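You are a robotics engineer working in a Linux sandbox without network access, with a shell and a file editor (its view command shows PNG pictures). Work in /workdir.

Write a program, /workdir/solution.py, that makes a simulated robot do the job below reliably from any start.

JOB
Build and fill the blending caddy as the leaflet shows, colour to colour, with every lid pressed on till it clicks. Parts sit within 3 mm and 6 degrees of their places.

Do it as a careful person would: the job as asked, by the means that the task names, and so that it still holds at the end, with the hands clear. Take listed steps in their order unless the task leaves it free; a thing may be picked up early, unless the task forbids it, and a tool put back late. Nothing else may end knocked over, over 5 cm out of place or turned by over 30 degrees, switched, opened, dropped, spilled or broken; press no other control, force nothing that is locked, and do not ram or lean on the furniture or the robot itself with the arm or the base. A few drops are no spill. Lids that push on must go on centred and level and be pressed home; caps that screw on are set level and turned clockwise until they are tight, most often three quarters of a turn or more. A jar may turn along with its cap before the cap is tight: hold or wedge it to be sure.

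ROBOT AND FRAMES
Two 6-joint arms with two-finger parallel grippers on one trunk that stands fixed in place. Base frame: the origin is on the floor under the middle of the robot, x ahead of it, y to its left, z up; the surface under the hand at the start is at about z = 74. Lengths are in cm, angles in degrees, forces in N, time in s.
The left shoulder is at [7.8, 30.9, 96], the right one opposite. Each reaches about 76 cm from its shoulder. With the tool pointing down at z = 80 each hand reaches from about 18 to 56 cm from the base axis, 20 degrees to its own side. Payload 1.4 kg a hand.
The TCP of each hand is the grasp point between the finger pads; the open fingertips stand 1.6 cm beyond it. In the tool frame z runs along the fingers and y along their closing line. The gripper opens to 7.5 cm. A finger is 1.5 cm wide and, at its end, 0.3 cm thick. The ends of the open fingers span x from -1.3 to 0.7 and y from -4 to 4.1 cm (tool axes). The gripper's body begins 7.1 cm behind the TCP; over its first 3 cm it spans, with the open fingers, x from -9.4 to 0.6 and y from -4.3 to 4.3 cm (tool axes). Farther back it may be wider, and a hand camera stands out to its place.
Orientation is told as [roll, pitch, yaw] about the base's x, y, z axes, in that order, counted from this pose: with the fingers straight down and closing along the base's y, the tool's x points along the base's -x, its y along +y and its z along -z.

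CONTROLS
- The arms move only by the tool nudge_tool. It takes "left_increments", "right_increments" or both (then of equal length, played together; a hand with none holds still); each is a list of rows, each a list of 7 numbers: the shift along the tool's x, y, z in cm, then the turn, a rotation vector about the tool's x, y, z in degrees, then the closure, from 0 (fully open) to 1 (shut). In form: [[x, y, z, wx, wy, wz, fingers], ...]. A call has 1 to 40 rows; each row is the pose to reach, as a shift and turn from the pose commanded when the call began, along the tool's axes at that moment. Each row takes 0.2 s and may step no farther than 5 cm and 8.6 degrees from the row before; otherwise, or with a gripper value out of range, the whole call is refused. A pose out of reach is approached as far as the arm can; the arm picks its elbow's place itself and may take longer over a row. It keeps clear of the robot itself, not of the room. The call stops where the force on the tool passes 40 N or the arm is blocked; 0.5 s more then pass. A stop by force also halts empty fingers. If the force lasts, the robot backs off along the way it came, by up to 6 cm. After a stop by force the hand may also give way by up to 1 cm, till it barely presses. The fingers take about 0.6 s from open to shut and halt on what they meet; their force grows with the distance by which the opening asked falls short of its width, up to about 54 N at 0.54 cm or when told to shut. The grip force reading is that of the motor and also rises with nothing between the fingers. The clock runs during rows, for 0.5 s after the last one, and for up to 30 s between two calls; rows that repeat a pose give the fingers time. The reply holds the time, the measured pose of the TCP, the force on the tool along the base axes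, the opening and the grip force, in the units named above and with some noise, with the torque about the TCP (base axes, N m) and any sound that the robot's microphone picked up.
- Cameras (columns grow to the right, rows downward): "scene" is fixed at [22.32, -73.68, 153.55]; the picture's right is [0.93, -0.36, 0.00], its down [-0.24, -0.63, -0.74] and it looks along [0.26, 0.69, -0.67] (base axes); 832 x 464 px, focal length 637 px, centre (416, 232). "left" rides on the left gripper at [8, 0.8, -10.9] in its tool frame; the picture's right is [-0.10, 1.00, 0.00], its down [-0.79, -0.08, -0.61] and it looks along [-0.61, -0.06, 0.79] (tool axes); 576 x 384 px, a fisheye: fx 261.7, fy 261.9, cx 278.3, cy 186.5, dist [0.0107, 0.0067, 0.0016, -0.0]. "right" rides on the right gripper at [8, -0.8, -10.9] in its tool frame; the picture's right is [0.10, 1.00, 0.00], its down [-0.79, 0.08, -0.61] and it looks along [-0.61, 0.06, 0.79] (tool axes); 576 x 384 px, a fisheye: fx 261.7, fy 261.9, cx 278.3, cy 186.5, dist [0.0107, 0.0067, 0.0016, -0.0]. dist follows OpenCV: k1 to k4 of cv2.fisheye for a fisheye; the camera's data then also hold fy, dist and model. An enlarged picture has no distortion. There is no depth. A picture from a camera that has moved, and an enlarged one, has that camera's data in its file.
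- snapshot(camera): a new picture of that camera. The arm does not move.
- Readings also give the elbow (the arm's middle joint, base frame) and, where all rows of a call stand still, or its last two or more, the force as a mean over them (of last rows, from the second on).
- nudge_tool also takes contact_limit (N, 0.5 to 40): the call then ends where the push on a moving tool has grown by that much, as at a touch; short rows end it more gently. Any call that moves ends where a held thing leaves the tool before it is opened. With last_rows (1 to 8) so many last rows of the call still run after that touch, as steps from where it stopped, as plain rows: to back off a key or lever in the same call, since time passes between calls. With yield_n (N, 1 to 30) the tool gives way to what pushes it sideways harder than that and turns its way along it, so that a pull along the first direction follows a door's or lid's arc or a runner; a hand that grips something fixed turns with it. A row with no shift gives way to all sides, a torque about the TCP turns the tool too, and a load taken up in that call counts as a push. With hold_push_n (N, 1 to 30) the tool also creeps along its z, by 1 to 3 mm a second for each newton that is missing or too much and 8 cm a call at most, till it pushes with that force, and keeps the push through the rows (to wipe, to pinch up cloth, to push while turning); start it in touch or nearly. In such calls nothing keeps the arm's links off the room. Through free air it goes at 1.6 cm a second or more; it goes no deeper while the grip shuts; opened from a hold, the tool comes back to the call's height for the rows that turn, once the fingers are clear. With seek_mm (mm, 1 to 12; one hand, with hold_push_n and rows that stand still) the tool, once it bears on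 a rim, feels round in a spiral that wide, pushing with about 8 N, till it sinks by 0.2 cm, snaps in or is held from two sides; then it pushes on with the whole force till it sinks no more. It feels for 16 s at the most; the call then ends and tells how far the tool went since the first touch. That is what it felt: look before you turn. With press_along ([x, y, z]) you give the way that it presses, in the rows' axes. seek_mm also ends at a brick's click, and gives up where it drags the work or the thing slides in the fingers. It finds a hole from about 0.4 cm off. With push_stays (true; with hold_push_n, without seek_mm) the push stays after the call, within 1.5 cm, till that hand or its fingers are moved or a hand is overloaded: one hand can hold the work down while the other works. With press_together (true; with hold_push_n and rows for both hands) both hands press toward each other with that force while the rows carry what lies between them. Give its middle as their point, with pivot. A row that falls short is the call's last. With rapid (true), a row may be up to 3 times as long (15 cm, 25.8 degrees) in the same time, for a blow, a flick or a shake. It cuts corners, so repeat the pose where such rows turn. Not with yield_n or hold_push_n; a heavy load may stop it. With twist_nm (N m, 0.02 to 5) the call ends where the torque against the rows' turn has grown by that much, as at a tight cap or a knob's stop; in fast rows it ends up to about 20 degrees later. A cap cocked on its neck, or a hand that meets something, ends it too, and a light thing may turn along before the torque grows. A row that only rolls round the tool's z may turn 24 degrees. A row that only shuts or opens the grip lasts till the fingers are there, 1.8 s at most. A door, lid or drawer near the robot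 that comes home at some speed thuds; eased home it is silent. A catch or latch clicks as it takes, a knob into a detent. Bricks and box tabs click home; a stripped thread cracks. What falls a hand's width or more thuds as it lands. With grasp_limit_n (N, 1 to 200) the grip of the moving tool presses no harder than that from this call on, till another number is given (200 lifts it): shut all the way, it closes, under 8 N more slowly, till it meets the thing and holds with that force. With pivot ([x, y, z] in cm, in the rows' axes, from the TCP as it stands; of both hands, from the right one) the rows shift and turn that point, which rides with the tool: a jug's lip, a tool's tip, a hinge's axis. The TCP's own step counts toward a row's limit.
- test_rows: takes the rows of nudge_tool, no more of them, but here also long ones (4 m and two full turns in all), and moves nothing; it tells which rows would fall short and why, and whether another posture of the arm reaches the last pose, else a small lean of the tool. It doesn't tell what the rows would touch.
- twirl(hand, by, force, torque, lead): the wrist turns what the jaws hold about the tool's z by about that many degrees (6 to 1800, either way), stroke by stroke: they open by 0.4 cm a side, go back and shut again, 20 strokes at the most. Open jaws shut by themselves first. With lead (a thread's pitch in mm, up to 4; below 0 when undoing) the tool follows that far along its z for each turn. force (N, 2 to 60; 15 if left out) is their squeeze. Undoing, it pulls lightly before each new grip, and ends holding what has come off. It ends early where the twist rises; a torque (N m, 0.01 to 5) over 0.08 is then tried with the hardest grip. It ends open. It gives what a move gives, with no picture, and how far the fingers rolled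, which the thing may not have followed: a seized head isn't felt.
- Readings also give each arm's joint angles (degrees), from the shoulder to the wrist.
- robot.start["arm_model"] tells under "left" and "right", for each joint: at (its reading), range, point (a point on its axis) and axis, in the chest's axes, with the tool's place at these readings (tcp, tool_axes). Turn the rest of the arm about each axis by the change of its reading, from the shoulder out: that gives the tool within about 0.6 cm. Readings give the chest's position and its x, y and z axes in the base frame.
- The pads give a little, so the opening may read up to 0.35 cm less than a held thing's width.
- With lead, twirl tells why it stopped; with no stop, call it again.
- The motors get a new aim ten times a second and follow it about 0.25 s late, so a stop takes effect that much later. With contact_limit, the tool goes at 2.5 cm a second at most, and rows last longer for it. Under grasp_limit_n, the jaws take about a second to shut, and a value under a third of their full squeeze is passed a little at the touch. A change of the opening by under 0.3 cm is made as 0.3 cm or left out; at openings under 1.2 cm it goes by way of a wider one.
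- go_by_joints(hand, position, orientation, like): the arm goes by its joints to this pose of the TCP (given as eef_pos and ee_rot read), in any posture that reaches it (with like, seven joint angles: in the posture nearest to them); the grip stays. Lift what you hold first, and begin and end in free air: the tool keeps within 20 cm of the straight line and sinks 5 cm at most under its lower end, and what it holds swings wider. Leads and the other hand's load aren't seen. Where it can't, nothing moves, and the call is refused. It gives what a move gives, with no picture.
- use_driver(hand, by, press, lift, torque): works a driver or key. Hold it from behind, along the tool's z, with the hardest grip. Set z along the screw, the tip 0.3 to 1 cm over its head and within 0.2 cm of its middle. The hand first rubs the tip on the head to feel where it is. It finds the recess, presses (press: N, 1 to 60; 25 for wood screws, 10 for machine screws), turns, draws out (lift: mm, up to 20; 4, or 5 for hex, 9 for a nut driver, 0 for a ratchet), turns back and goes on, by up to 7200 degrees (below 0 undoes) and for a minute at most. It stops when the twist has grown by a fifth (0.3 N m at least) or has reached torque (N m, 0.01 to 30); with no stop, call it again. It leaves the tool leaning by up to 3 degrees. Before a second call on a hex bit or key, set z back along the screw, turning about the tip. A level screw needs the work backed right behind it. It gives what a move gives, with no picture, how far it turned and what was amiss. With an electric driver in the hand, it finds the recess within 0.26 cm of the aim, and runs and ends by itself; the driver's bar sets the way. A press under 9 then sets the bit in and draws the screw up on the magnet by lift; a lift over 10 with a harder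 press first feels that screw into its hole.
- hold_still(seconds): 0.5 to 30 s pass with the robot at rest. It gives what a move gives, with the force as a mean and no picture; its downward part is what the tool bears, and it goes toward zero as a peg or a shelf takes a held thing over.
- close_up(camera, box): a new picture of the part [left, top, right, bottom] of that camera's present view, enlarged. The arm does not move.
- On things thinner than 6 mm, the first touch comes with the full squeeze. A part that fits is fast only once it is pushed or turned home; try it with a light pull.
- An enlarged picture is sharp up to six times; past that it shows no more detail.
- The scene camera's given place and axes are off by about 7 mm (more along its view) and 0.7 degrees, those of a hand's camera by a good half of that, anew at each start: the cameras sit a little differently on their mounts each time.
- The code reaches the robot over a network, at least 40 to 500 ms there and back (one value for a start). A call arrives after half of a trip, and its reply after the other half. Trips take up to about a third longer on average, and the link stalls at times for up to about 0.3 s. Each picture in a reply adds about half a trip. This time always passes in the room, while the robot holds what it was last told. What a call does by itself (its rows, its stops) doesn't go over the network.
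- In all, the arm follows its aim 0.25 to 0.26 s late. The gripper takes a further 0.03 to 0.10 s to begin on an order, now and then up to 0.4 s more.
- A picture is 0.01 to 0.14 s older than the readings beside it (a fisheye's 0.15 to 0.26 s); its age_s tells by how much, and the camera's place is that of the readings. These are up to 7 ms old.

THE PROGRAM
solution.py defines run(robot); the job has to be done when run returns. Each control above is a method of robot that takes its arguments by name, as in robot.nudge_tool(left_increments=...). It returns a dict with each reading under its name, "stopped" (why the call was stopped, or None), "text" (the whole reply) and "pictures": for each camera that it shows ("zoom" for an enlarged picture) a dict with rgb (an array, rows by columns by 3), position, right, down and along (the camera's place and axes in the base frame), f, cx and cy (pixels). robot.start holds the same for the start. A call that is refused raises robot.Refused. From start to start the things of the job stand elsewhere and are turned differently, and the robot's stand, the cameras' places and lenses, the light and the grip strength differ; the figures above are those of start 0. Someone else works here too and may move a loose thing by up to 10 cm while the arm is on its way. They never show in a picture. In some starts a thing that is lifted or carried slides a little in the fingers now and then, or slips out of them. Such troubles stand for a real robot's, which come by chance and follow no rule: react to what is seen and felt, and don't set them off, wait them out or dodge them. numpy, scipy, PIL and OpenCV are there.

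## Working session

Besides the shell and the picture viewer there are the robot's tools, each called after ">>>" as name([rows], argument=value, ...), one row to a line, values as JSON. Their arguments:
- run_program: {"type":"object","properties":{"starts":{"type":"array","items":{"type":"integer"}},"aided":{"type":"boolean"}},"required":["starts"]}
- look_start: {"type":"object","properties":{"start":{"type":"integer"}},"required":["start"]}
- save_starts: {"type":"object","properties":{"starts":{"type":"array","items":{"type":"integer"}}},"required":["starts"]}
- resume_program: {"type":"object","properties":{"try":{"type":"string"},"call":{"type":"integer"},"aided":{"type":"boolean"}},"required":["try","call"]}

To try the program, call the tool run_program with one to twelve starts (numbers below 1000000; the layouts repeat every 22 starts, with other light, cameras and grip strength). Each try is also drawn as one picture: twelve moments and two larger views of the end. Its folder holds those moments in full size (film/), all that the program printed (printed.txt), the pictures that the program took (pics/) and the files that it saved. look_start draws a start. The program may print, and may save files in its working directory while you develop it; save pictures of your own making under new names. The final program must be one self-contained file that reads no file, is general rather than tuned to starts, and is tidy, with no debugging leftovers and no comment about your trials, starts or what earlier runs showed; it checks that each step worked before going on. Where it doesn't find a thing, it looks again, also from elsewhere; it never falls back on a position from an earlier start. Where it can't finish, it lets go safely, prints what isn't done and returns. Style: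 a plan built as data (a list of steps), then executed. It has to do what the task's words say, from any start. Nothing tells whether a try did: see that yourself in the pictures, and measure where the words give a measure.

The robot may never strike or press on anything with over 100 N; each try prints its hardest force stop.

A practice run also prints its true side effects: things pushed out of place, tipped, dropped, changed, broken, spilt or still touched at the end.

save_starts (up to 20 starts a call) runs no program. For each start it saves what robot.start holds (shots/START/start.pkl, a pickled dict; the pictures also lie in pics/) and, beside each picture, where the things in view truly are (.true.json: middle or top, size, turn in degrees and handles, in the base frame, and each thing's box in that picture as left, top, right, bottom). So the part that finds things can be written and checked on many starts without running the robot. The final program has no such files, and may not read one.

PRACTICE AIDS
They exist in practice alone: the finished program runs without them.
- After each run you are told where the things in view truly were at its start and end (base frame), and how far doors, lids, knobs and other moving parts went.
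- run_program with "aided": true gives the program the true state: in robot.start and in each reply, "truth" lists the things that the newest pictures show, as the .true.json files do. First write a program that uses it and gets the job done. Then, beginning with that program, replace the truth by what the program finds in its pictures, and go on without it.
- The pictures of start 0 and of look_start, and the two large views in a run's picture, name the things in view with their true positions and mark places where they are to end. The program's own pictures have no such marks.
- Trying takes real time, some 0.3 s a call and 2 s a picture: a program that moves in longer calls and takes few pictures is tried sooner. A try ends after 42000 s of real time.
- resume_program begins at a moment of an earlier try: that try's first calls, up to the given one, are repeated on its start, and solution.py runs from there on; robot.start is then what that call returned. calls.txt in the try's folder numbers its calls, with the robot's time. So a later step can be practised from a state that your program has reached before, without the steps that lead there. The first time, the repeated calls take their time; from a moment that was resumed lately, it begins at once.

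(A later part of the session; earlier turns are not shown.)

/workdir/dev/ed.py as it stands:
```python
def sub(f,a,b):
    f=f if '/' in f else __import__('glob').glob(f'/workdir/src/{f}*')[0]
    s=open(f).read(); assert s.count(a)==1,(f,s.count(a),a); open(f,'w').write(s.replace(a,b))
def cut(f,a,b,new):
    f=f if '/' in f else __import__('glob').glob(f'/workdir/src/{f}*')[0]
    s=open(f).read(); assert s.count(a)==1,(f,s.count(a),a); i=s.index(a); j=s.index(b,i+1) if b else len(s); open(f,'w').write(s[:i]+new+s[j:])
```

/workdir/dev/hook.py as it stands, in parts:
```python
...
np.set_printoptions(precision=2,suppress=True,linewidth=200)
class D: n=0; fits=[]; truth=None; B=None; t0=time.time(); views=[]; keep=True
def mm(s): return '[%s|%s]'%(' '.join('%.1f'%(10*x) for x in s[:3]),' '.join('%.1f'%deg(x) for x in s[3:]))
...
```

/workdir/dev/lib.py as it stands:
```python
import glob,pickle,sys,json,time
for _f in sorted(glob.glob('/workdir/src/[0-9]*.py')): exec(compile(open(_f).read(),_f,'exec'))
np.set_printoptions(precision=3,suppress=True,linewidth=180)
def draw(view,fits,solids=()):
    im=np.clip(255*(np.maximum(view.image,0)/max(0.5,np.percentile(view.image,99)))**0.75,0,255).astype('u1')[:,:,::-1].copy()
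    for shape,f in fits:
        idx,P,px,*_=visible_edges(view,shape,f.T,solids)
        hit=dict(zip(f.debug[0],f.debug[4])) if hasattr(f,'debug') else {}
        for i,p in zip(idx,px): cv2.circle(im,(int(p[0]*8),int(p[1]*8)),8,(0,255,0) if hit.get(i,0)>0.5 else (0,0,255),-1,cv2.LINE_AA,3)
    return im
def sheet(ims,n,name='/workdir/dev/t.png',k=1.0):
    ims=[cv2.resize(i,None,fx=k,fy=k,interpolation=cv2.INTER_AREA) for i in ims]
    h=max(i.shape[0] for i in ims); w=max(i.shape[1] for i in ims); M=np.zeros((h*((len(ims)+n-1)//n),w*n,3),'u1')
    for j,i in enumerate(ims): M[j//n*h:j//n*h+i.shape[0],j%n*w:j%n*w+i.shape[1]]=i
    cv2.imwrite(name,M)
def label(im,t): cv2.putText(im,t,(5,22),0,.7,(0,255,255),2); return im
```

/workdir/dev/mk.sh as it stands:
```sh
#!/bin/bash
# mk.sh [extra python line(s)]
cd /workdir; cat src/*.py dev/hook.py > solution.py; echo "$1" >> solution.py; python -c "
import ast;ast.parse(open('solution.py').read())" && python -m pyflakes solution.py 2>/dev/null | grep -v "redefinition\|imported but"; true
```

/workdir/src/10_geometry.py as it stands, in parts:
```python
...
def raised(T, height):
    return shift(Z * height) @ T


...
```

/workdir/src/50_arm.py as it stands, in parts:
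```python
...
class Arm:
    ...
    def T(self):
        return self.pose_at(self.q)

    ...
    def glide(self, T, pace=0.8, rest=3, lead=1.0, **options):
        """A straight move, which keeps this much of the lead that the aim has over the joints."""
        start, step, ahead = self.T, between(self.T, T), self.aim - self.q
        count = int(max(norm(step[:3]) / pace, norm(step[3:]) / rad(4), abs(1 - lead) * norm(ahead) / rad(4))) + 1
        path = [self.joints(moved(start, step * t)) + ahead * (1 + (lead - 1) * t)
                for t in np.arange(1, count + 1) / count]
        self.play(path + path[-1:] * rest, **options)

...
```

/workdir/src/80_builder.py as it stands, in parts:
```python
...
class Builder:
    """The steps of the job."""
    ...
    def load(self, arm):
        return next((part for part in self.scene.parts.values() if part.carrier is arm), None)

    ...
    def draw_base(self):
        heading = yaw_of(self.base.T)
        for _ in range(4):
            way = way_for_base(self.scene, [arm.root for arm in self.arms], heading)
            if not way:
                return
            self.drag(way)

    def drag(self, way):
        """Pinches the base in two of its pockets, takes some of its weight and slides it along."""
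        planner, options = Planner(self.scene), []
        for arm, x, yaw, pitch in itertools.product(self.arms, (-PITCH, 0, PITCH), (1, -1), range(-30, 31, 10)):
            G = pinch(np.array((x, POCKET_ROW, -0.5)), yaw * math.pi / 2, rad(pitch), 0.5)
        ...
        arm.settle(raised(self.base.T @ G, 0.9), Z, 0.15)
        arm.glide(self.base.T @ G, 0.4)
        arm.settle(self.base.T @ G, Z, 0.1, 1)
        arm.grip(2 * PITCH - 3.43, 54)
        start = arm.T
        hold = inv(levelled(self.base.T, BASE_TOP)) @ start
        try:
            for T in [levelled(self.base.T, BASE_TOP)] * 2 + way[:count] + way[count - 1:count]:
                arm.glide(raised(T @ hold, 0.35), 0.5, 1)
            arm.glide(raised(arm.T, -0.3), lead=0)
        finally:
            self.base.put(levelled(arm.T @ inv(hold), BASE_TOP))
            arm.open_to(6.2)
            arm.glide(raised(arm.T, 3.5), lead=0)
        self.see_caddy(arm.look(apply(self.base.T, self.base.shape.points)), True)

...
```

>>> run_program(starts=[4], aided=true)

```text
start 4: the program crashed; ended at 9 s after 4 calls; force stops 0; side effects: none; picture: runs/013_start4/film.png
truly, at the start (base frame, cm): caddy base middle [49.6, -3.7, 75.0], turned -97.0 degrees; pink ink cube middle [51.5, 36.9, 75.9], turned -68.0 degrees; pink mini blender middle [57.3, -43.5, 80.0], turned -97.0 degrees; orange ink cube middle [38.5, 29.6, 75.9], turned -10.0 degrees; orange mini blender middle [59.1, -29.8, 80.0], turned -97.0 degrees; yellow ink cube middle [41.9, 15.5, 75.9], turned -113.0 degrees; yellow mini blender middle [56.7, -48.1, 80.0], turned -97.0 degrees; teal ink cube middle [44.5, 35.5, 75.9], turned -163.0 degrees; teal mini blender middle [58.5, -34.4, 80.0], turned -97.0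 degrees; purple ink cube middle [34.5, 23.9, 75.5], turned 18.0 degrees; purple mini blender middle [57.9, -38.9, 80.0], turned -97.0 degrees; wooden upright middle [49.7, -31.8, 79.3], turned -97.0 degrees; wooden upright middle [48.2, -43.7, 79.3], turned -97.0 degrees; tool rail middle [40.7, -36.7, 76.2], turned -97.0 degrees; pink lid middle [54.1, 15.1, 75.4], turned -130.0 degrees; orange lid middle [37.0, 38.0, 75.1], turned 106.0 degrees
truly, at the end (base frame, cm): caddy base middle [49.6, -3.7, 75.0], turned -97.0 degrees; pink ink cube middle [51.5, 36.9, 75.9], turned -68.0 degrees; pink mini blender middle [57.3, -43.5, 80.0], turned -97.0 degrees; orange ink cube middle [38.5, 29.6, 75.9], turned -10.0 degrees; orange mini blender middle [59.1, -29.8, 80.0], turned -97.0 degrees; yellow ink cube middle [41.9, 15.5, 75.9], turned -113.0 degrees; yellow mini blender middle [56.7, -48.1, 80.0], turned -97.0 degrees; teal ink cube middle [44.5, 35.5, 75.9], turned -163.0 degrees; teal mini blender middle [58.5, -34.4, 80.0], turned -97.0 degrees; purple ink cube middle [34.5, 23.9, 75.5], turned 18.0 degrees; purple mini blender middle [57.9, -38.9, 80.0], turned -97.0 degrees; wooden upright middle [49.7, -31.8, 79.3], turned -97.0 degrees; wooden upright middle [48.2, -43.7, 79.3], turned -97.0 degrees; tool rail middle [40.7, -36.7, 76.2], turned -97.0 degrees; pink lid middle [54.1, 15.1, 75.4], turned -130.0 degrees; orange lid middle [37.0, 38.0, 75.1], turned 106.0 degrees
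Traceback (most recent call last):
  File "solution.py", line 1472, in run
    step.action(builder, *step.arguments)
    ~~~~~~~~~~~^^^^^^^^^^^^^^^^^^^^^^^^^^
  File "solution.py", line 1245, in survey
    views.append((arm, arm.enlarge(WIDE_BOX)))
                       ~~~~~~~~~~~^^^^^^^^^^
  File "solution.py", line 1503, in enlarge
    pickle.dump(dict(pic=p,side=self.side,white=self.white,T=v.T,tool=self.T,q=v.q,gap=v.gap,truth=D.truth,state=_state()),open('v%03d.pkl'%D.n,'wb'))
                                                                                                                 ~~~~~~^^
  File "solution.py", line 1506, in _state
    B=D.B; return dict(base=B.base.local,parts={k:(p.local,getattr(p.carrier,'side',None) or (p.carrier and 'base')) for k,p in B.scene.parts.items()},
                            ^^^^^^
AttributeError: 'NoneType' object has no attribute 'base'
```

```bash
cd /workdir/dev; cat >> hook.py <<'E'
_init=Builder.__init__
def init(self,robot): D.B=self; _init(self,robot)
Builder.__init__=init
E
wc -l ../src/*; ./mk.sh "D.verbose=lambda:_in('drag','lower','press') and not _in('travel')
PLAN=[PLAN[k] for k in (0,1,2,7,12)]"
```

```text
   27 ../src/00_head.py
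  124 ../src/10_geometry.py
  140 ../src/20_shapes.py
  236 ../src/30_vision.py
   46 ../src/40_chain.py
   46 ../src/45_hand.py
  135 ../src/50_arm.py
  114 ../src/55_parts.py
  145 ../src/60_scene.py
  145 ../src/70_planner.py
  289 ../src/80_builder.py
   28 ../src/90_plan.py
 1475 total
```

>>> run_program(starts=[4], aided=true)

```text
start 4: the program ran to its end; ended at 117 s after 48 calls; force stops 0; side effects: none; picture: runs/014_start4/film.png
truly, at the start (base frame, cm): caddy base middle [49.6, -3.7, 75.0], turned -97.0 degrees; pink ink cube middle [51.5, 36.9, 75.9], turned -68.0 degrees; pink mini blender middle [57.3, -43.5, 80.0], turned -97.0 degrees; orange ink cube middle [38.5, 29.6, 75.9], turned -10.0 degrees; orange mini blender middle [59.1, -29.8, 80.0], turned -97.0 degrees; yellow ink cube middle [41.9, 15.5, 75.9], turned -113.0 degrees; yellow mini blender middle [56.7, -48.1, 80.0], turned -97.0 degrees; teal ink cube middle [44.5, 35.5, 75.9], turned -163.0 degrees; teal mini blender middle [58.5, -34.4, 80.0], turned -97.0 degrees; purple ink cube middle [34.5, 23.9, 75.5], turned 18.0 degrees; purple mini blender middle [57.9, -38.9, 80.0], turned -97.0 degrees; wooden upright middle [49.7, -31.8, 79.3], turned -97.0 degrees; wooden upright middle [48.2, -43.7, 79.3], turned -97.0 degrees; tool rail middle [40.7, -36.7, 76.2], turned -97.0 degrees; pink lid middle [54.1, 15.1, 75.4], turned -130.0 degrees; orange lid middle [37.0, 38.0, 75.1], turned 106.0 degrees
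truly, at the end (base frame, cm): caddy base middle [39.0, -4.2, 75.0], turned -91.0 degrees; pink ink cube middle [51.5, 36.9, 75.9], turned -68.0 degrees; pink mini blender middle [57.3, -43.5, 80.0], turned -97.0 degrees; orange ink cube middle [38.5, 29.6, 75.9], turned -10.0 degrees; orange mini blender middle [59.1, -29.8, 80.0], turned -97.0 degrees; yellow ink cube middle [41.9, 15.5, 75.9], turned -113.0 degrees; yellow mini blender middle [56.7, -48.1, 80.0], turned -97.0 degrees; teal ink cube middle [44.5, 35.5, 75.9], turned -163.0 degrees; teal mini blender middle [58.5, -34.4, 80.0], turned -97.0 degrees; purple ink cube middle [34.5, 23.9, 75.5], turned 18.0 degrees; purple mini blender middle [57.9, -38.9, 80.0], turned -97.0 degrees; wooden upright middle [49.7, -31.8, 79.3], turned -97.0 degrees; wooden upright middle [48.2, -43.7, 79.3], turned -97.0 degrees; tool rail middle [40.7, -36.7, 76.2], turned -97.0 degrees; pink lid middle [54.1, 15.1, 75.4], turned -130.0 degrees; orange lid middle [37.0, 38.0, 75.1], turned 106.0 degrees
drag  t=53 real=74
      . 4 [ 28.95 -46.02  99.79] lead [ 0.1 -0.4  0.4 -0.5 -0.4 -0.3] F [ 1.2 -0.9  0.4] gap 7.0
    v17 caddy 0.98/462 [0.4 2.5 2.0|0.3 0.4 0.1]
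      . 6 [46.99 -2.7  78.29] lead [ 0.   0.   0.3 -0.4  0.5  0.6] F [-2.6 -1.7  0.6] gap 7.0
      . 6 [46.93 -2.72 77.47] lead [-0.1  0.3 -0.1 -0.2  0.4  0.2] F [-0.9 -0.4  0.5] gap 7.0
      . 7 [46.99 -2.65 77.47] lead [-0.   0.1  0.4 -0.5  0.5  0.1] F [-3.4 -2.8  1.8] gap 4.94
      . 2 [47.02 -2.61 77.56] lead [-0.  -0.4  0.7 -0.4  0.6  0.1] F [-0.9 -1.6 -1.9] gap 4.94
      . 2 [47.04 -2.68 77.61] lead [ 0.  -0.6  0.7 -0.1  0.6  0.2] F [ 5.   3.4 -1.2] gap 4.94
      . 5 [46.69 -2.83 77.64] lead [ 0.1 -0.5 -0.   3.  -0.6  0.2] F [ 7.5  4.6 -3.8] gap 4.94
      . 6 [44.81 -2.99 77.68] lead [ 0.2 -0.9  0.4  3.9 -1.3 -0.5] F [ 7.   1.8 -7.9] gap 4.94
      . 5 [42.19 -3.51 77.71] lead [ 0.1 -0.9  0.1  2.6 -1.2 -0.7] F [ 3.6  0.9 -8.8] gap 4.96
      . 3 [41.05 -3.68 77.81] lead [ 0.2 -0.9 -0.   1.5 -0.9 -0.6] F [  4.8   1.9 -10.1] gap 4.94
      . 3 [40.04 -3.56 77.77] lead [ 0.3 -1.2  0.3  0.7 -1.  -0.7] F [  4.9   0.9 -10.6] gap 4.94
      . 4 [38.73 -3.75 77.83] lead [ 0.2 -0.9 -0.2  0.9 -1.6  0.1] F [  3.7   1.  -10.1] gap 4.94
      . 4 [37.5  -3.51 77.89] lead [ 0.2 -0.6 -0.5  1.5 -2.1  0.7] F [ 5.1 -0.1 -9.7] gap 4.94
   !play stopped in row 5 (right hand): the held thing left the tool; the commanded pose is now the measured one
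      . 5 [35.41 -3.15 78.22] lead [0. 0. 0. 0. 0. 0.] F [ 1.6  0.4 -0.9] gap 0.0
      . 4 [35.38 -3.2  78.17] lead [ 0.  -0.1 -0.  -0.1 -0.   0. ] F [ 0.1  0.2 -0.1] gap 6.22
      . 8 [35.39 -3.31 81.41] lead [ 0.1 -0.2 -0.3  0.5 -0.1 -0. ] F [ 0.1  0.1 -1. ] gap 6.22
Stopped: stopped in row 5 (right hand): the held thing left the tool; the commanded pose is now the measured one. Not done: draw the base within reach; set the pink ink cube in its pocket; press the pink lid on; stand the first upright in its slot
```

```bash
cd /workdir/dev; python - <<'E'
from ed import *
sub('80','''                arm.glide(raised(T @ hold, 0.35), 0.5, 1)
            arm.glide(raised(arm.T, -0.3), lead=0)
''','''                height = min(arm.T[2, 3] + 0.03 * (arm.force[2] + 4.5), start[2, 3] + 0.3)
                arm.glide(raised(T @ hold, height - start[2, 3]), 0.5, 1)
            arm.glide(arm.T, lead=0)
''')
sub('80','''                return
            self.drag(way)
''','''                return
            try:
                self.drag(way)
            except Trouble as trouble:
                print(f"Sliding the base: {trouble}.")
''')
sub('/workdir/dev/hook.py',"class D:","""_log=open('log.txt','w'); _print=print
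def print(*a,**k):
    k.pop('flush',0); _print(*a,**k,file=_log,flush=True)
    if str(a[0]).startswith(('Stopped','Not done','Done')): _print(*a)
class D:""")
E
./mk.sh "D.verbose=lambda:_in('drag','lower','press') and not _in('travel')
PLAN=[PLAN[k] for k in (0,1,2,7,12)]"
```

```text
(no output)
```

>>> run_program(starts=[4], aided=true)

```text
start 4: the program ran to its end; ended at 381 s after 185 calls; force stops 0; side effects: none; picture: runs/015_start4/film.png
truly, at the start (base frame, cm): caddy base middle [49.6, -3.7, 75.0], turned -97.0 degrees; pink ink cube middle [51.5, 36.9, 75.9], turned -68.0 degrees; pink mini blender middle [57.3, -43.5, 80.0], turned -97.0 degrees; orange ink cube middle [38.5, 29.6, 75.9], turned -10.0 degrees; orange mini blender middle [59.1, -29.8, 80.0], turned -97.0 degrees; yellow ink cube middle [41.9, 15.5, 75.9], turned -113.0 degrees; yellow mini blender middle [56.7, -48.1, 80.0], turned -97.0 degrees; teal ink cube middle [44.5, 35.5, 75.9], turned -163.0 degrees; teal mini blender middle [58.5, -34.4, 80.0], turned -97.0 degrees; purple ink cube middle [34.5, 23.9, 75.5], turned 18.0 degrees; purple mini blender middle [57.9, -38.9, 80.0], turned -97.0 degrees; wooden upright middle [49.7, -31.8, 79.3], turned -97.0 degrees; wooden upright middle [48.2, -43.7, 79.3], turned -97.0 degrees; tool rail middle [40.7, -36.7, 76.2], turned -97.0 degrees; pink lid middle [54.1, 15.1, 75.4], turned -130.0 degrees; orange lid middle [37.0, 38.0, 75.1], turned 106.0 degrees
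truly, at the end (base frame, cm): caddy base middle [33.0, -4.1, 75.0], turned -92.0 degrees; pink ink cube middle [30.3, 4.3, 76.4], turned -92.0 degrees; pink mini blender middle [57.3, -43.5, 80.0], turned -97.0 degrees; orange ink cube middle [38.5, 29.6, 75.9], turned -10.0 degrees; orange mini blender middle [59.1, -29.8, 80.0], turned -97.0 degrees; yellow ink cube middle [41.9, 15.5, 75.9], turned -113.0 degrees; yellow mini blender middle [56.7, -48.1, 80.0], turned -97.0 degrees; teal ink cube middle [44.5, 35.5, 75.9], turned -163.0 degrees; teal mini blender middle [58.5, -34.4, 80.0], turned -97.0 degrees; purple ink cube middle [34.5, 23.9, 75.5], turned 18.0 degrees; purple mini blender middle [57.9, -38.9, 80.0], turned -97.0 degrees; wooden upright middle [36.7, 7.0, 79.1], turned -92.0 degrees; wooden upright middle [48.2, -43.7, 79.3], turned -97.0 degrees; tool rail middle [40.7, -36.7, 76.2], turned -97.0 degrees; pink lid middle [30.3, 4.3, 77.4], turned -2.0 degrees; orange lid middle [37.0, 38.1, 75.1], turned 106.0 degrees
```

```bash
cd /workdir; cat $(ls -d runs/* | tail -1)/log.txt
```

```text
drag  t=53 real=79
      . 4 [ 29.04 -46.11  99.79] lead [ 0.1 -0.4  0.5 -0.5 -0.4 -0.1] F [ 1.3 -0.8  0.7] gap 7.0
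    v17 caddy 0.97/432 [-0.4 2.9 1.1|0.1 0.5 0.2]
      . 6 [46.68 -6.89 78.11] lead [ 0.1  0.5 -0.2 -0.1  0.3  0.7] F [-0.5 -0.   0.8] gap 7.0
      . 6 [46.77 -6.87 77.11] lead [-0.   0.1  0.3 -0.4  0.3  0.4] F [-0.5 -0.2  0.4] gap 7.0
      . 7 [46.76 -6.9  77.06] lead [ 0.   0.4 -0.3  0.   0.3  0.4] F [4.1 1.7 4.2] gap 4.96
      . 2 [46.74 -6.85 77.11] lead [-0.   0.2 -0.4  0.3  0.3  0.4] F [3.7 2.6 1. ] gap 4.96
      . 2 [46.79 -6.94 77.12] lead [ 0.   0.  -0.5  0.6  0.3  0.4] F [-1.2 -0.7 -2.7] gap 4.96
      . 6 [46.38 -7.   77.09] lead [-0.  -0.1  0.2  4.1 -1.5 -0.4] F [ 3.9  4.5 -1.1] gap 4.97
      . 10 [44.16 -7.33 77.09] lead [ 0.2  0.2  0.2  8.2 -2.9 -1.3] F [ 4.6 -0.2 -5.4] gap 4.97
      . 10 [40.88 -7.75 77.09] lead [ 0.5  0.4  0.1 10.  -3.2 -2.8] F [10.6  1.1  2.6] gap 4.96
      . 8 [36.38 -8.6  77.27] lead [ 0.1 -0.1  0.1  7.1 -2.4 -2.9] F [ 2.4  0.4 -8.7] gap 4.99
      . 3 [34.85 -8.91 77.18] lead [ 0.4 -0.3  0.1  5.3 -1.6 -2.7] F [ 7.4  0.4 -4.5] gap 4.97
      . 5 [33.57 -8.98 77.13] lead [ 0.7 -0.7  0.7  5.  -1.9 -3. ] F [ 7.5 -0.3 -3.3] gap 4.97
      . 3 [32.73 -8.85 77.14] lead [ 0.6 -0.6  0.6  4.9 -2.6 -2.8] F [ 7.4 -1.6 -2.5] gap 4.97
      . 3 [32.03 -8.73 77.18] lead [ 0.5 -0.6  0.4  4.4 -3.3 -2.2] F [ 6.2 -0.4 -7.9] gap 4.97
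      . 3 [31.22 -8.56 77.2 ] lead [ 0.4 -0.5  0.3  3.3 -3.5 -1.5] F [ 5.6 -0.5 -6.3] gap 4.97
      . 3 [30.86 -8.46 77.17] lead [ 0.7 -0.4  0.1  2.7 -3.7 -0.5] F [ 7.4 -1.1 -3. ] gap 4.97
      . 3 [30.12 -7.95 77.2 ] lead [ 0.6 -0.5  0.1  1.8 -3.7 -1.2] F [ 5.2 -1.1 -5. ] gap 4.97
      . 2 [29.73 -7.65 77.22] lead [ 0.6 -0.6  0.3  1.1 -3.7 -1.3] F [ 4.1 -2.2 -6.8] gap 4.97
      . 2 [29.72 -7.64 77.21] lead [ 0.5 -0.6  0.3  0.5 -3.7 -1.5] F [ 3.3 -2.  -7.7] gap 4.96
      . 5 [29.84 -7.65 77.13] lead [ 0.  -0.1 -0.   0.3 -0.3 -0.1] F [ 1.5 -0.8 -3.8] gap 4.96
      . 4 [29.84 -7.73 77.12] lead [ 0.2 -0.1 -0.1  0.3 -0.2 -0.1] F [ 1.6  0.7 -1.1] gap 6.16
      . 8 [29.83 -7.77 80.3 ] lead [ 0.  -0.4 -0.2  0.6 -0.1  0.1] F [ 0.2 -0.1 -1.1] gap 6.16
    v18 caddy 0.97/427 [6.5 -0.5 2.3|0.3 0.7 -0.7]
pick pink cube t=127 real=153
   grip left pitch 10 width 3.3 open 4.7 cost 1.0 at [51.57 37.19 74.76] tilt 14
    v19 loose 0.85/181 [0.5 2.4 0.5|14.3 2.6 6.1]
   grip left pitch 5 width 3.3 open 4.7 cost 0.9 at [51.62 37.43 74.8 ] tilt 1
    v20 loose 0.99/174 [-0.1 -0.1 1.1|-0.3 0.0 -0.1]
    v21 held 1.00/148 [1.7 0.1 -0.4|0.3 -0.4 -0.3]
insert pink cube t=166 real=192
    v22 held 0.87/129 [0.1 0.1 -0.4|0.2 0.6 0.0]
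    v22 caddy 1.00/104 [1.3 -7.2 0.6|-0.6 -0.6 -0.5]
   line [-7.5 -5.3 24.1|-2.2 0.5 0.0]  TRUE [-6.9  -4.19 23.  ] yaw 0 tilt 2
    v23 held 0.86/127 [-0.1 -0.0 -0.2|-0.0 0.0 0.1]
    v23 caddy 0.96/89 [-0.6 0.5 -0.2|0.1 0.2 0.0]
   line [0.6 0.5 11.7|0.3 -0.1 -0.1]  TRUE [ 0.96  0.08 11.  ] yaw 0 tilt 1
      . 4 [30.81  4.34 78.55] lead [ 0.   0.2 -0.2  0.1  0.3 -0.2] F [ 0.1 -0.3  0.2] gap 3.22
      . 4 [30.83  4.33 78.41] lead [-0.1  0.3 -0.2 -0.3  0.3 -0.1] F [-0.7  1.2  1.5] gap 3.22
      . 4 [30.91  4.2  78.27] lead [-0.1  0.3 -0.2 -0.3  0.3 -0.1] F [-0.3  0.3  0.8] gap 3.22
      . 4 [30.89  4.14 78.  ] lead [-0.1  0.2 -0.1 -0.2  0.2 -0. ] F [-0.1  0.3  0.8] gap 3.22
      . 4 [30.88  4.2  77.91] lead [-0.1  0.5 -0.2 -0.2  0.2  0. ] F [0.1 0.3 0.6] gap 3.22
      . 4 [30.85  4.2  77.83] lead [-0.1  0.6 -0.1 -0.5  0.2  0.1] F [-0.8  1.7  5.3] gap 3.22
    v24 held 0.89/107 [-0.3 0.1 0.3|0.1 -0.1 0.1]
    v24 caddy 0.94/82 [0.2 0.2 -0.5|-0.1 0.2 0.1]
   line [0.1 0.1 1.0|0.2 0.1 -0.2]  TRUE [0.96 0.08 1.  ] yaw 0 tilt 1
    v25 caddy 0.87/359 [-0.3 -0.8 1.0|-0.3 0.1 -0.3]
   inspect 0.88/147 [0.1 -0.1 0.0|-0.3 1.2 0.1]  TRUE [0.96 0.08 0.  ] yaw 0 tilt 0
pick pink lid t=204 real=242
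   grip left pitch 5 width 3.3 open 4.7 cost 2.0 at [54.41 15.66 74.83] tilt 5
    v26 loose 1.00/190 [1.8 0.1 0.9|-3.5 3.6 -2.5]
    v27 held 0.99/156 [-1.8 0.2 1.8|0.4 0.2 0.4]
insert pink lid t=234 real=271
    v28 held 0.98/155 [0.7 -0.5 -0.2|-0.0 0.1 0.0]
    v28 caddy 0.77/131 [-0.2 -0.0 0.2|0.6 -0.0 -0.1]
   line [-0.9 -3.2 23.3|-1.0 -0.6 -0.4]  TRUE [ 0.06 -2.95 24.  ] yaw 0 tilt 1
    v29 held 0.99/156 [0.2 0.4 0.2|0.1 -0.0 0.1]
    v29 caddy 0.72/124 [0.0 0.2 -0.8|-0.4 -0.0 0.2]
   line [-0.1 -0.3 11.9|-0.0 0.3 -0.3]  TRUE [ 0.99 -0.92 12.  ] yaw 0 tilt 1
      . 4 [30.44  4.22 79.82] lead [ 0.1  0.3 -0.1  0.   0.2  0.2] F [0.3 0.2 0.5] gap 3.22
      . 4 [30.5   4.34 79.66] lead [ 0.   0.4 -0.2 -0.3  0.2  0.5] F [-0.1  0.   1.1] gap 3.22
      . 4 [30.61  4.22 79.43] lead [ 0.   0.5 -0.4 -0.   0.3  0.7] F [-0.1 -0.1  0.7] gap 3.22
      . 4 [30.58  4.32 79.2 ] lead [-0.1  0.5 -0.5 -0.1  0.3  0.4] F [-0.9  0.4  0.8] gap 3.22
      . 4 [30.59  4.26 79.16] lead [-0.2  0.5 -0.1 -0.8  0.2 -0.2] F [-1.8  2.2  5.1] gap 3.22
    v30 held 0.98/154 [-0.6 0.1 0.4|-0.1 -0.1 0.1]
    v30 caddy 0.93/107 [1.1 0.7 -0.3|-0.4 -0.0 0.1]
   line [0.1 -0.5 2.0|-0.2 0.6 -0.6]  TRUE [ 0.99 -0.92  2.  ] yaw 0 tilt 1
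    v31 caddy 0.86/390 [-0.7 0.1 1.4|0.6 0.2 -0.3]
   inspect 0.99/189 [0.0 -0.1 0.0|-0.4 -0.2 -0.2]  TRUE [ 0.99 -0.92  2.  ] yaw 0 tilt 0
press pink lid t=270 real=317
      . 4 [30.68  4.21 82.2 ] lead [-0.1  0.1 -0.2  0.1  0.1 -0.1] F [ 0.2 -0.2 -0.5] gap 0.0
    v32 caddy 0.88/425 [0.3 0.8 -0.3|-0.0 0.3 0.1]
   inspect 0.99/178 [0.1 -0.1 0.0|-0.4 -0.3 -0.4]  TRUE [ 0.99 -0.92  2.  ] yaw 0 tilt 0
      . 6 [30.82  4.53 80.68] lead [-0.2  0.4 -0.2 -0.2  0.4  0.4] F [-0.2 -0.1  0.9] gap 0.0
      . 3 [30.88  4.34 80.49] lead [-0.1  0.1  0.1 -0.4  0.4  0.5] F [ 0.1 -0.2  0.9] gap 0.0
      . 4 [31.01  4.29 80.36] lead [-0.1  0.   0.5 -0.7  0.5  0.6] F [-0.4 -0.   0.8] gap 0.0
      . 4 [30.8   4.48 80.09] lead [-0.1  0.1  0.2 -0.6  0.5  0.7] F [ 0.3 -0.4  0.5] gap 0.0
      . 4 [30.87  4.41 79.88] lead [-0.1  0.1  0.1 -0.6  0.5  0.3] F [-1.5  1.1  0.3] gap 0.0
      . 4 [30.96  4.34 79.79] lead [-0.1  0.2  0.3 -0.8  0.5 -0. ] F [-1.3  0.8  0.6] gap 0.0
      . 4 [30.95  4.36 79.64] lead [-0.1  0.3  0.2 -0.7  0.4 -0.4] F [-0.9  1.1  3. ] gap 0.0
      . 4 [30.91  4.33 79.61] lead [-0.1  0.5  0.4 -1.   0.2 -0.7] F [-0.7  1.5  5.5] gap 0.0
      . 5 [30.83  4.28 79.5 ] lead [ 0.   0.4  0.8 -1.8 -0.2 -0.6] F [ 0.1  1.6 13.2] gap 0.0
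      . 5 [30.85  4.29 79.38] lead [ 0.1  0.5  0.9 -2.1 -0.5 -0.6] F [ 1.3  0.8 16.6] gap 0.0
      . 5 [30.84  4.31 79.35] lead [ 0.   0.9  0.8 -2.4 -1.  -0.6] F [ 3.1  0.1 21.8] gap 0.0
      . 5 [30.77  4.39 79.26] lead [-0.1  1.3  0.5 -2.5 -1.4 -0.5] F [ 1.9  0.2 24.8] gap 0.0
      . 5 [30.69  4.48 79.16] lead [-0.2  1.5  0.4 -3.  -2.  -0.5] F [ 1.   0.5 27.8] gap 0.0
      . 5 [30.64  4.51 79.01] lead [-0.1  1.3  0.8 -3.8 -2.4 -0.5] F [ 1.   1.4 29.3] gap 0.0
      . 7 [30.69  4.59 81.27] lead [-0.1 -0.5  0.2  0.   0.  -0.2] F [-0.2  0.  -1. ] gap 0.0
    v33 caddy 0.95/417 [-0.8 -0.7 0.3|-0.4 -0.1 0.1]
   inspect 0.99/158 [0.0 -0.0 -0.0|-0.1 -0.1 -0.5]  TRUE [ 0.99 -0.92  1.  ] yaw 0 tilt 0
pick first upright t=305 real=352
   grip right pitch 10 width 0.98 open 2.4 cost 0.7 at [ 50.45 -31.45  74.98] tilt 0
    v34 loose 0.94/146 [1.9 -0.8 0.1|-0.5 -0.3 0.5]
    v35 held 0.94/102 [3.7 -0.2 0.4|0.0 1.2 -0.0]
insert first upright t=333 real=381
    v36 held 0.95/102 [-0.1 0.0 0.2|-0.2 -0.5 0.1]
    v36 caddy 0.94/62 [0.3 4.8 -2.3|1.6 -0.8 0.2]
   line [2.8 0.0 35.3|-0.5 -0.7 0.1]  TRUE [ 2.77  0.21 35.  ] yaw 0 tilt 0
    v37 held 0.95/103 [0.3 0.2 -0.1|0.1 0.0 -0.4]
    v37 caddy 0.91/59 [-0.8 1.4 -0.1|0.1 0.1 0.2]
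   line [-0.6 2.8 20.2|0.3 -0.1 0.0]  TRUE [-0.29  2.1  20.  ] yaw 0 tilt 1
      . 4 [37.12  7.32 83.61] lead [ 0.   0.4 -0.6  0.5 -0.7  0.2] F [0.7 0.8 0.4] gap 0.94
      . 4 [36.98  7.44 83.48] lead [-0.1  0.4 -0.5  0.2 -0.7  0.1] F [-1.7 -1.9  0.5] gap 0.94
      . 4 [37.08  7.37 83.33] lead [ 0.   0.4 -0.2 -0.2 -0.6  0. ] F [-1.  -1.4  0.2] gap 0.94
      . 4 [37.1   7.5  83.15] lead [ 0.   0.1  0.4 -0.7 -0.5 -0.1] F [-0.4 -0.2  0.7] gap 0.94
      . 4 [37.09  7.4  82.56] lead [ 0.1  0.1 -0.7  0.4 -0.3 -0.2] F [ 1.6  1.6 -0.4] gap 0.94
      . 4 [37.07  7.49 82.55] lead [ 0.   0.4 -0.5  0.2 -0.4 -0.1] F [-2.  -2.4 -0.2] gap 0.94
      . 4 [37.07  7.44 82.47] lead [ 0.   0.6 -0.5  0.  -0.3 -0.1] F [-0.3  0.2  0.9] gap 0.94
      . 4 [37.13  7.46 82.29] lead [ 0.1  0.6 -0.4 -0.  -0.2 -0.1] F [-0.4 -0.6  0.4] gap 0.94
      . 4 [37.09  7.46 82.25] lead [ 0.1  0.8 -0.4 -0.1 -0.3  0. ] F [2.  1.7 8.5] gap 0.94
    v38 held 0.92/61 [1.7 -0.7 0.2|0.3 1.7 -0.3]
    v38 caddy 0.88/52 [-0.4 -0.4 0.2|-0.1 -0.0 -0.1]
   line [-0.1 -1.3 1.6|-1.6 -0.2 0.4]  TRUE [0.78 0.14 2.  ] yaw 0 tilt 1
    v39 caddy 0.84/363 [0.5 0.5 2.9|-0.1 0.1 0.4]
   inspect 0.90/97 [0.1 -0.1 1.2|-0.2 0.5 0.1]  TRUE [-0.22  0.1   2.  ] yaw 0 tilt 0
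```

```bash
cd /workdir/runs/015_start4; ls | grep -v '^v0'; sed -n 140,156p calls.txt | cut -c1-260; grep -il "click\|sound" -r . --include=*.txt --include=*.json; cd ../../dev; cat > vs.py <<'E'
import sys,glob,cv2,numpy as np
from lib import sheet,label
d=sorted(glob.glob(f'/workdir/runs/{sys.argv[1]}*'))[-1]; ns=[int(x) for x in sys.argv[2:]]
ims=[]
for n in ns:
    im=cv2.imread(f'{d}/v{n:03d}.jpg')
    if im is None:
        import pickle; im=cv2.imdecode(pickle.load(open(f'{d}/v{n:03d}.pkl','rb'))['pic']['rgb'],1)[:,:,::-1].copy()
    ims.append(label(im,str(n)))
k=min(len(ims),4 if len(ims)>6 or len(ims)==4 else 3); sheet(ims,k,k=min(1,1500/576/k))
E
python vs.py 015 20 21 23 25 28 29 31 33 34 35 37 39
```

```text
calls.txt
film
film.png
log.txt
pics
printed.txt
solution.py
140 293.2 s nudge_tool
141 295.2 s nudge_tool
142 297.1 s nudge_tool
143 299.1 s nudge_tool
144 301.0 s nudge_tool
145 303.0 s nudge_tool
146 305.4 s nudge_tool
147 305.8 s close_up
148 309.7 s nudge_tool
149 314.8 s nudge_tool
150 318.9 s nudge_tool
151 319.4 s close_up
152 321.6 s nudge_tool
153 325.0 s nudge_tool
154 326.5 s nudge_tool
155 328.0 s nudge_tool
156 330.7 s nudge_tool
```

View /workdir/dev/t.png

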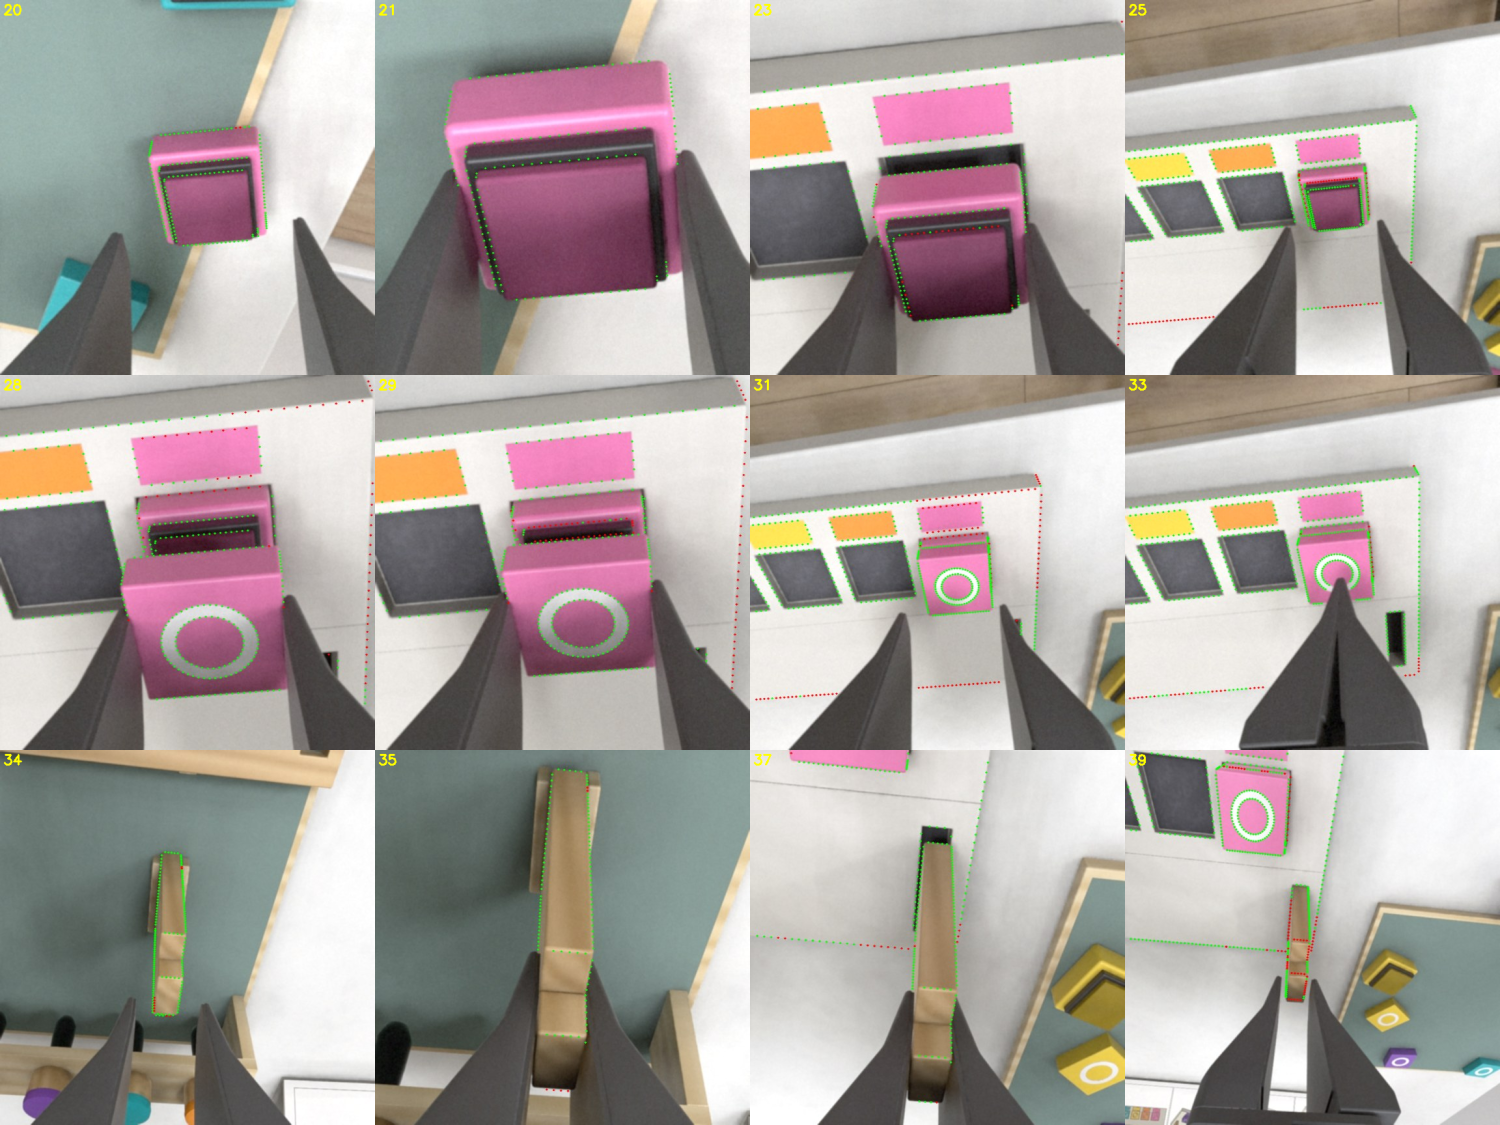

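```bash
cd /workdir/runs/015_start4; python -c "
import pickle
for n in (25,29,30,31,32,33,38,39):
    d=pickle.load(open(f'v{n:03d}.pkl','rb'))
    for t in d['truth']:
        if t['name'] in('pink ink cube','pink lid') and n<34 or (n>33 and 'upright' in t['name']): print(n,{k:v for k,v in t.items() if k!='box'})
"; cd /workdir/dev; python -c "
import cv2,pickle,numpy as np
from lib import sheet
ims=[]
for n in (31,32,33):
    d=pickle.load(open(f'../runs/015_start4/v{n:03d}.pkl','rb')); im=cv2.imdecode(d['pic']['rgb'],1)[:,:,::-1]
    b=[t for t in d['truth'] if t['name']=='pink lid'][0]['box']; ims.append(cv2.resize(im[190:390,230:430],None,fx=2.5,fy=2.5,interpolation=cv2.INTER_CUBIC))
sheet(ims,3)"
```

```text
25 {'name': 'pink ink cube', 'centre': [30.4, 4.3, 76.4], 'size': [3.3, 3.3, 2.1], 'yaw': -92.0, 'tilt': 0, 'foot_top_z': [75.4, 77.5]}
25 {'name': 'pink lid', 'centre': [54.1, 15.1, 75.4], 'size': [3.3, 3.3, 1.1], 'yaw': -130.0, 'tilt': 0, 'foot_top_z': [74.9, 76.0]}
29 {'name': 'pink ink cube', 'centre': [30.4, 4.3, 76.4], 'size': [3.3, 3.3, 2.1], 'yaw': -92.0, 'tilt': 0, 'foot_top_z': [75.4, 77.5]}
29 {'name': 'pink lid', 'centre': [30.3, 4.3, 78.5], 'size': [3.3, 3.3, 1.1], 'yaw': -2.0, 'tilt': 1, 'foot_top_z': [77.9, 79.1]}
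30 {'name': 'pink ink cube', 'centre': [30.3, 4.4, 76.4], 'size': [3.3, 3.3, 2.1], 'yaw': -92.0, 'tilt': 0, 'foot_top_z': [75.4, 77.5]}
30 {'name': 'pink lid', 'centre': [30.3, 4.3, 77.5], 'size': [3.3, 3.3, 1.1], 'yaw': -2.0, 'tilt': 1, 'foot_top_z': [76.9, 78.1]}
31 {'name': 'pink ink cube', 'centre': [30.3, 4.4, 76.4], 'size': [3.3, 3.3, 2.1], 'yaw': -92.0, 'tilt': 0, 'foot_top_z': [75.4, 77.5]}
31 {'name': 'pink lid', 'centre': [30.3, 4.3, 77.5], 'size': [3.3, 3.3, 1.1], 'yaw': -2.0, 'tilt': 0, 'foot_top_z': [76.9, 78.0]}
32 {'name': 'pink ink cube', 'centre': [30.3, 4.4, 76.4], 'size': [3.3, 3.3, 2.1], 'yaw': -92.0, 'tilt': 0, 'foot_top_z': [75.4, 77.5]}
32 {'name': 'pink lid', 'centre': [30.3, 4.3, 77.5], 'size': [3.3, 3.3, 1.1], 'yaw': -2.0, 'tilt': 0, 'foot_top_z': [76.9, 78.0]}
33 {'name': 'pink ink cube', 'centre': [30.3, 4.3, 76.4], 'size': [3.3, 3.3, 2.1], 'yaw': -92.0, 'tilt': 0, 'foot_top_z': [75.4, 77.5]}
33 {'name': 'pink lid', 'centre': [30.3, 4.3, 77.4], 'size': [3.3, 3.3, 1.1], 'yaw': -2.0, 'tilt': 0, 'foot_top_z': [76.8, 77.9]}
38 {'name': 'wooden upright', 'centre': [36.7, 6.9, 79.1], 'size': [1.0, 4.4, 8.8], 'yaw': -92.0, 'tilt': 1, 'foot_top_z': [74.7, 83.5]}
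38 {'name': 'wooden upright', 'centre': [48.2, -43.7, 79.3], 'size': [1.0, 4.4, 8.8], 'yaw': -97.0, 'tilt': 0, 'foot_top_z': [74.9, 83.7]}
39 {'name': 'wooden upright', 'centre': [36.7, 7.0, 79.1], 'size': [1.0, 4.4, 8.8], 'yaw': -92.0, 'tilt': 0, 'foot_top_z': [74.7, 83.5]}
39 {'name': 'wooden upright', 'centre': [48.2, -43.7, 79.3], 'size': [1.0, 4.4, 8.8], 'yaw': -97.0, 'tilt': 0, 'foot_top_z': [74.9, 83.7]}Traceback (most recent call last):
  File "<string>", line 7, in <module>
    b=[t for t in d['truth'] if t['name']=='pink lid'][0]['box']; ims.append(cv2.resize(im[190:390,230:430],None,fx=2.5,fy=2.5,interpolation=cv2.INTER_CUBIC))
      ~~~~~~~~~~~~~~~~~~~~~~~~~~~~~~~~~~~~~~~~~~~~~~~~~~~^^^^^^^
KeyError: 'box'
```

View /workdir/dev/t.png

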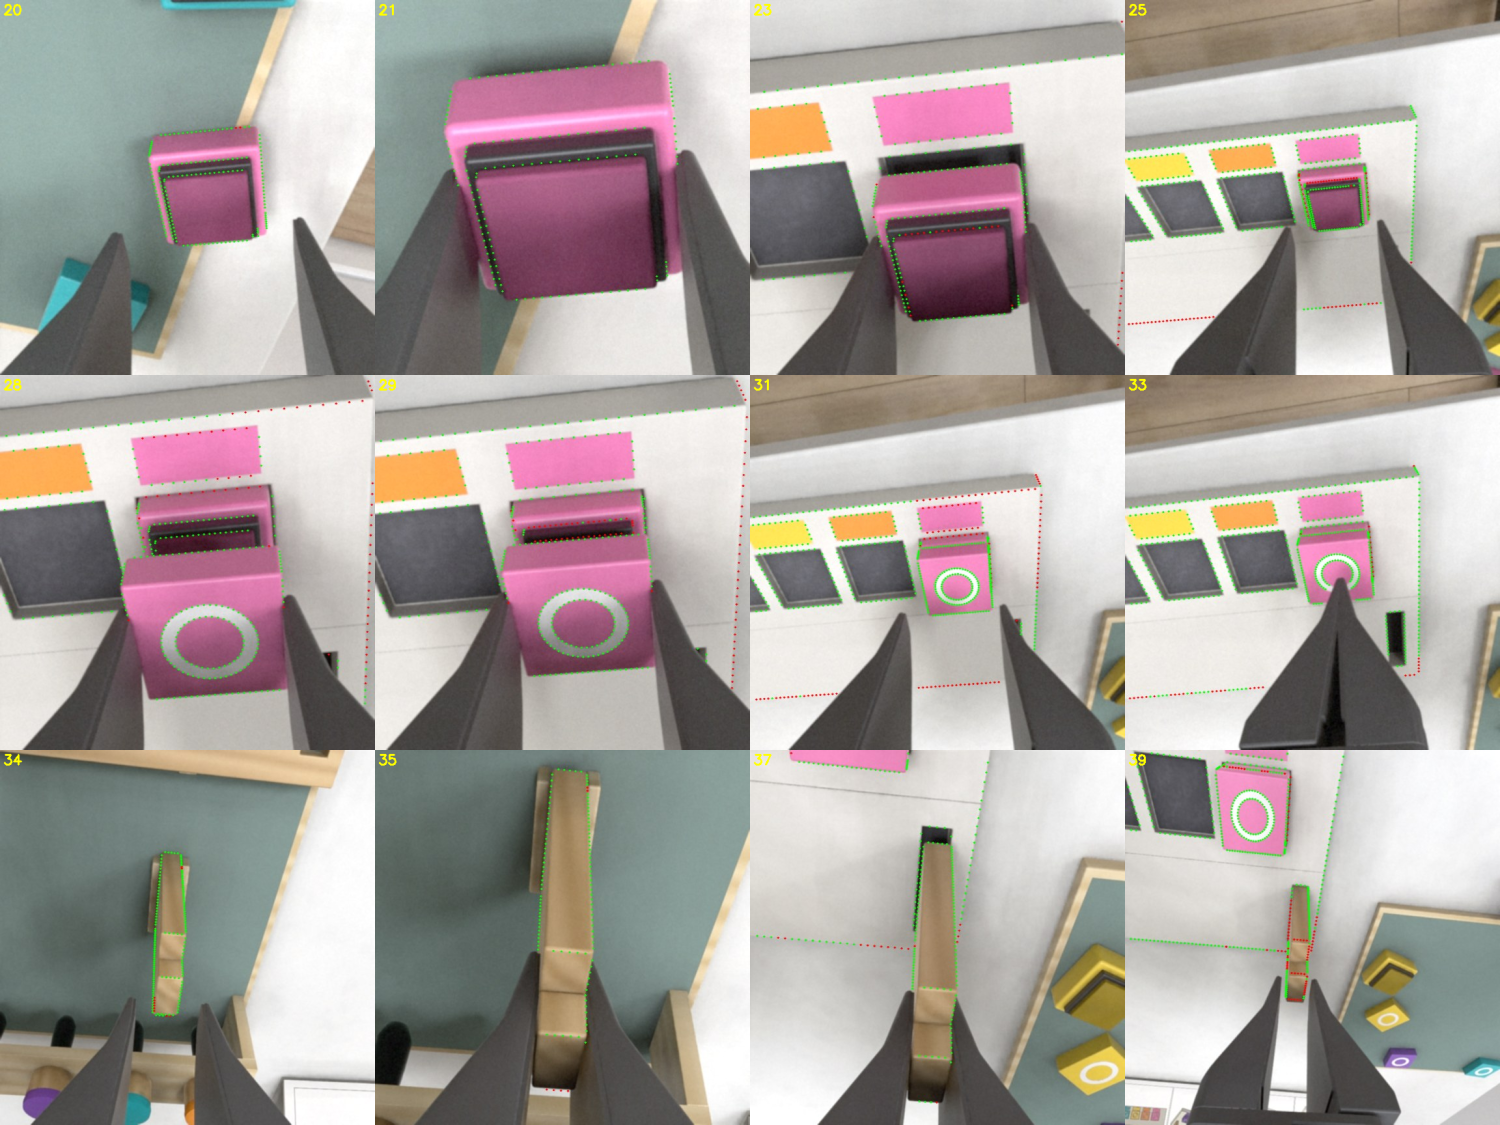

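```bash
cd /workdir; sed -n 128,140p runs/015_start4/calls.txt | tr '\n' ';'; cat > solution.py <<'E'
def run(robot):
    print(sorted(robot.start))
    seen=set(l.split(':')[0] for l in robot.start['text'].split('\n'))
    for k in range(12):
        r=robot.nudge_tool(left_increments=[[0,0,0.2,0,0,0,1]]*4)
        print(r['left_eef_pos'],r.get('left_mean force'),[l for l in r['text'].split('\n') if l.split(':')[0] not in seen],[t['foot_top_z'] for t in robot.snapshot(camera='left')['truth'] if t['name']=='pink lid'])
        if r['left_wrist_force'][2]>33: break
    print(r['text'],sorted(r))
E
```

```text
128 270.5 s close_up;129 274.4 s nudge_tool;130 276.5 s nudge_tool;131 276.9 s close_up;132 279.4 s nudge_tool;133 280.9 s nudge_tool;134 282.6 s nudge_tool;135 284.4 s nudge_tool;136 286.1 s nudge_tool;137 287.9 s nudge_tool;138 289.6 s nudge_tool;139 291.3 s nudge_tool;140 293.2 s nudge_tool;
```

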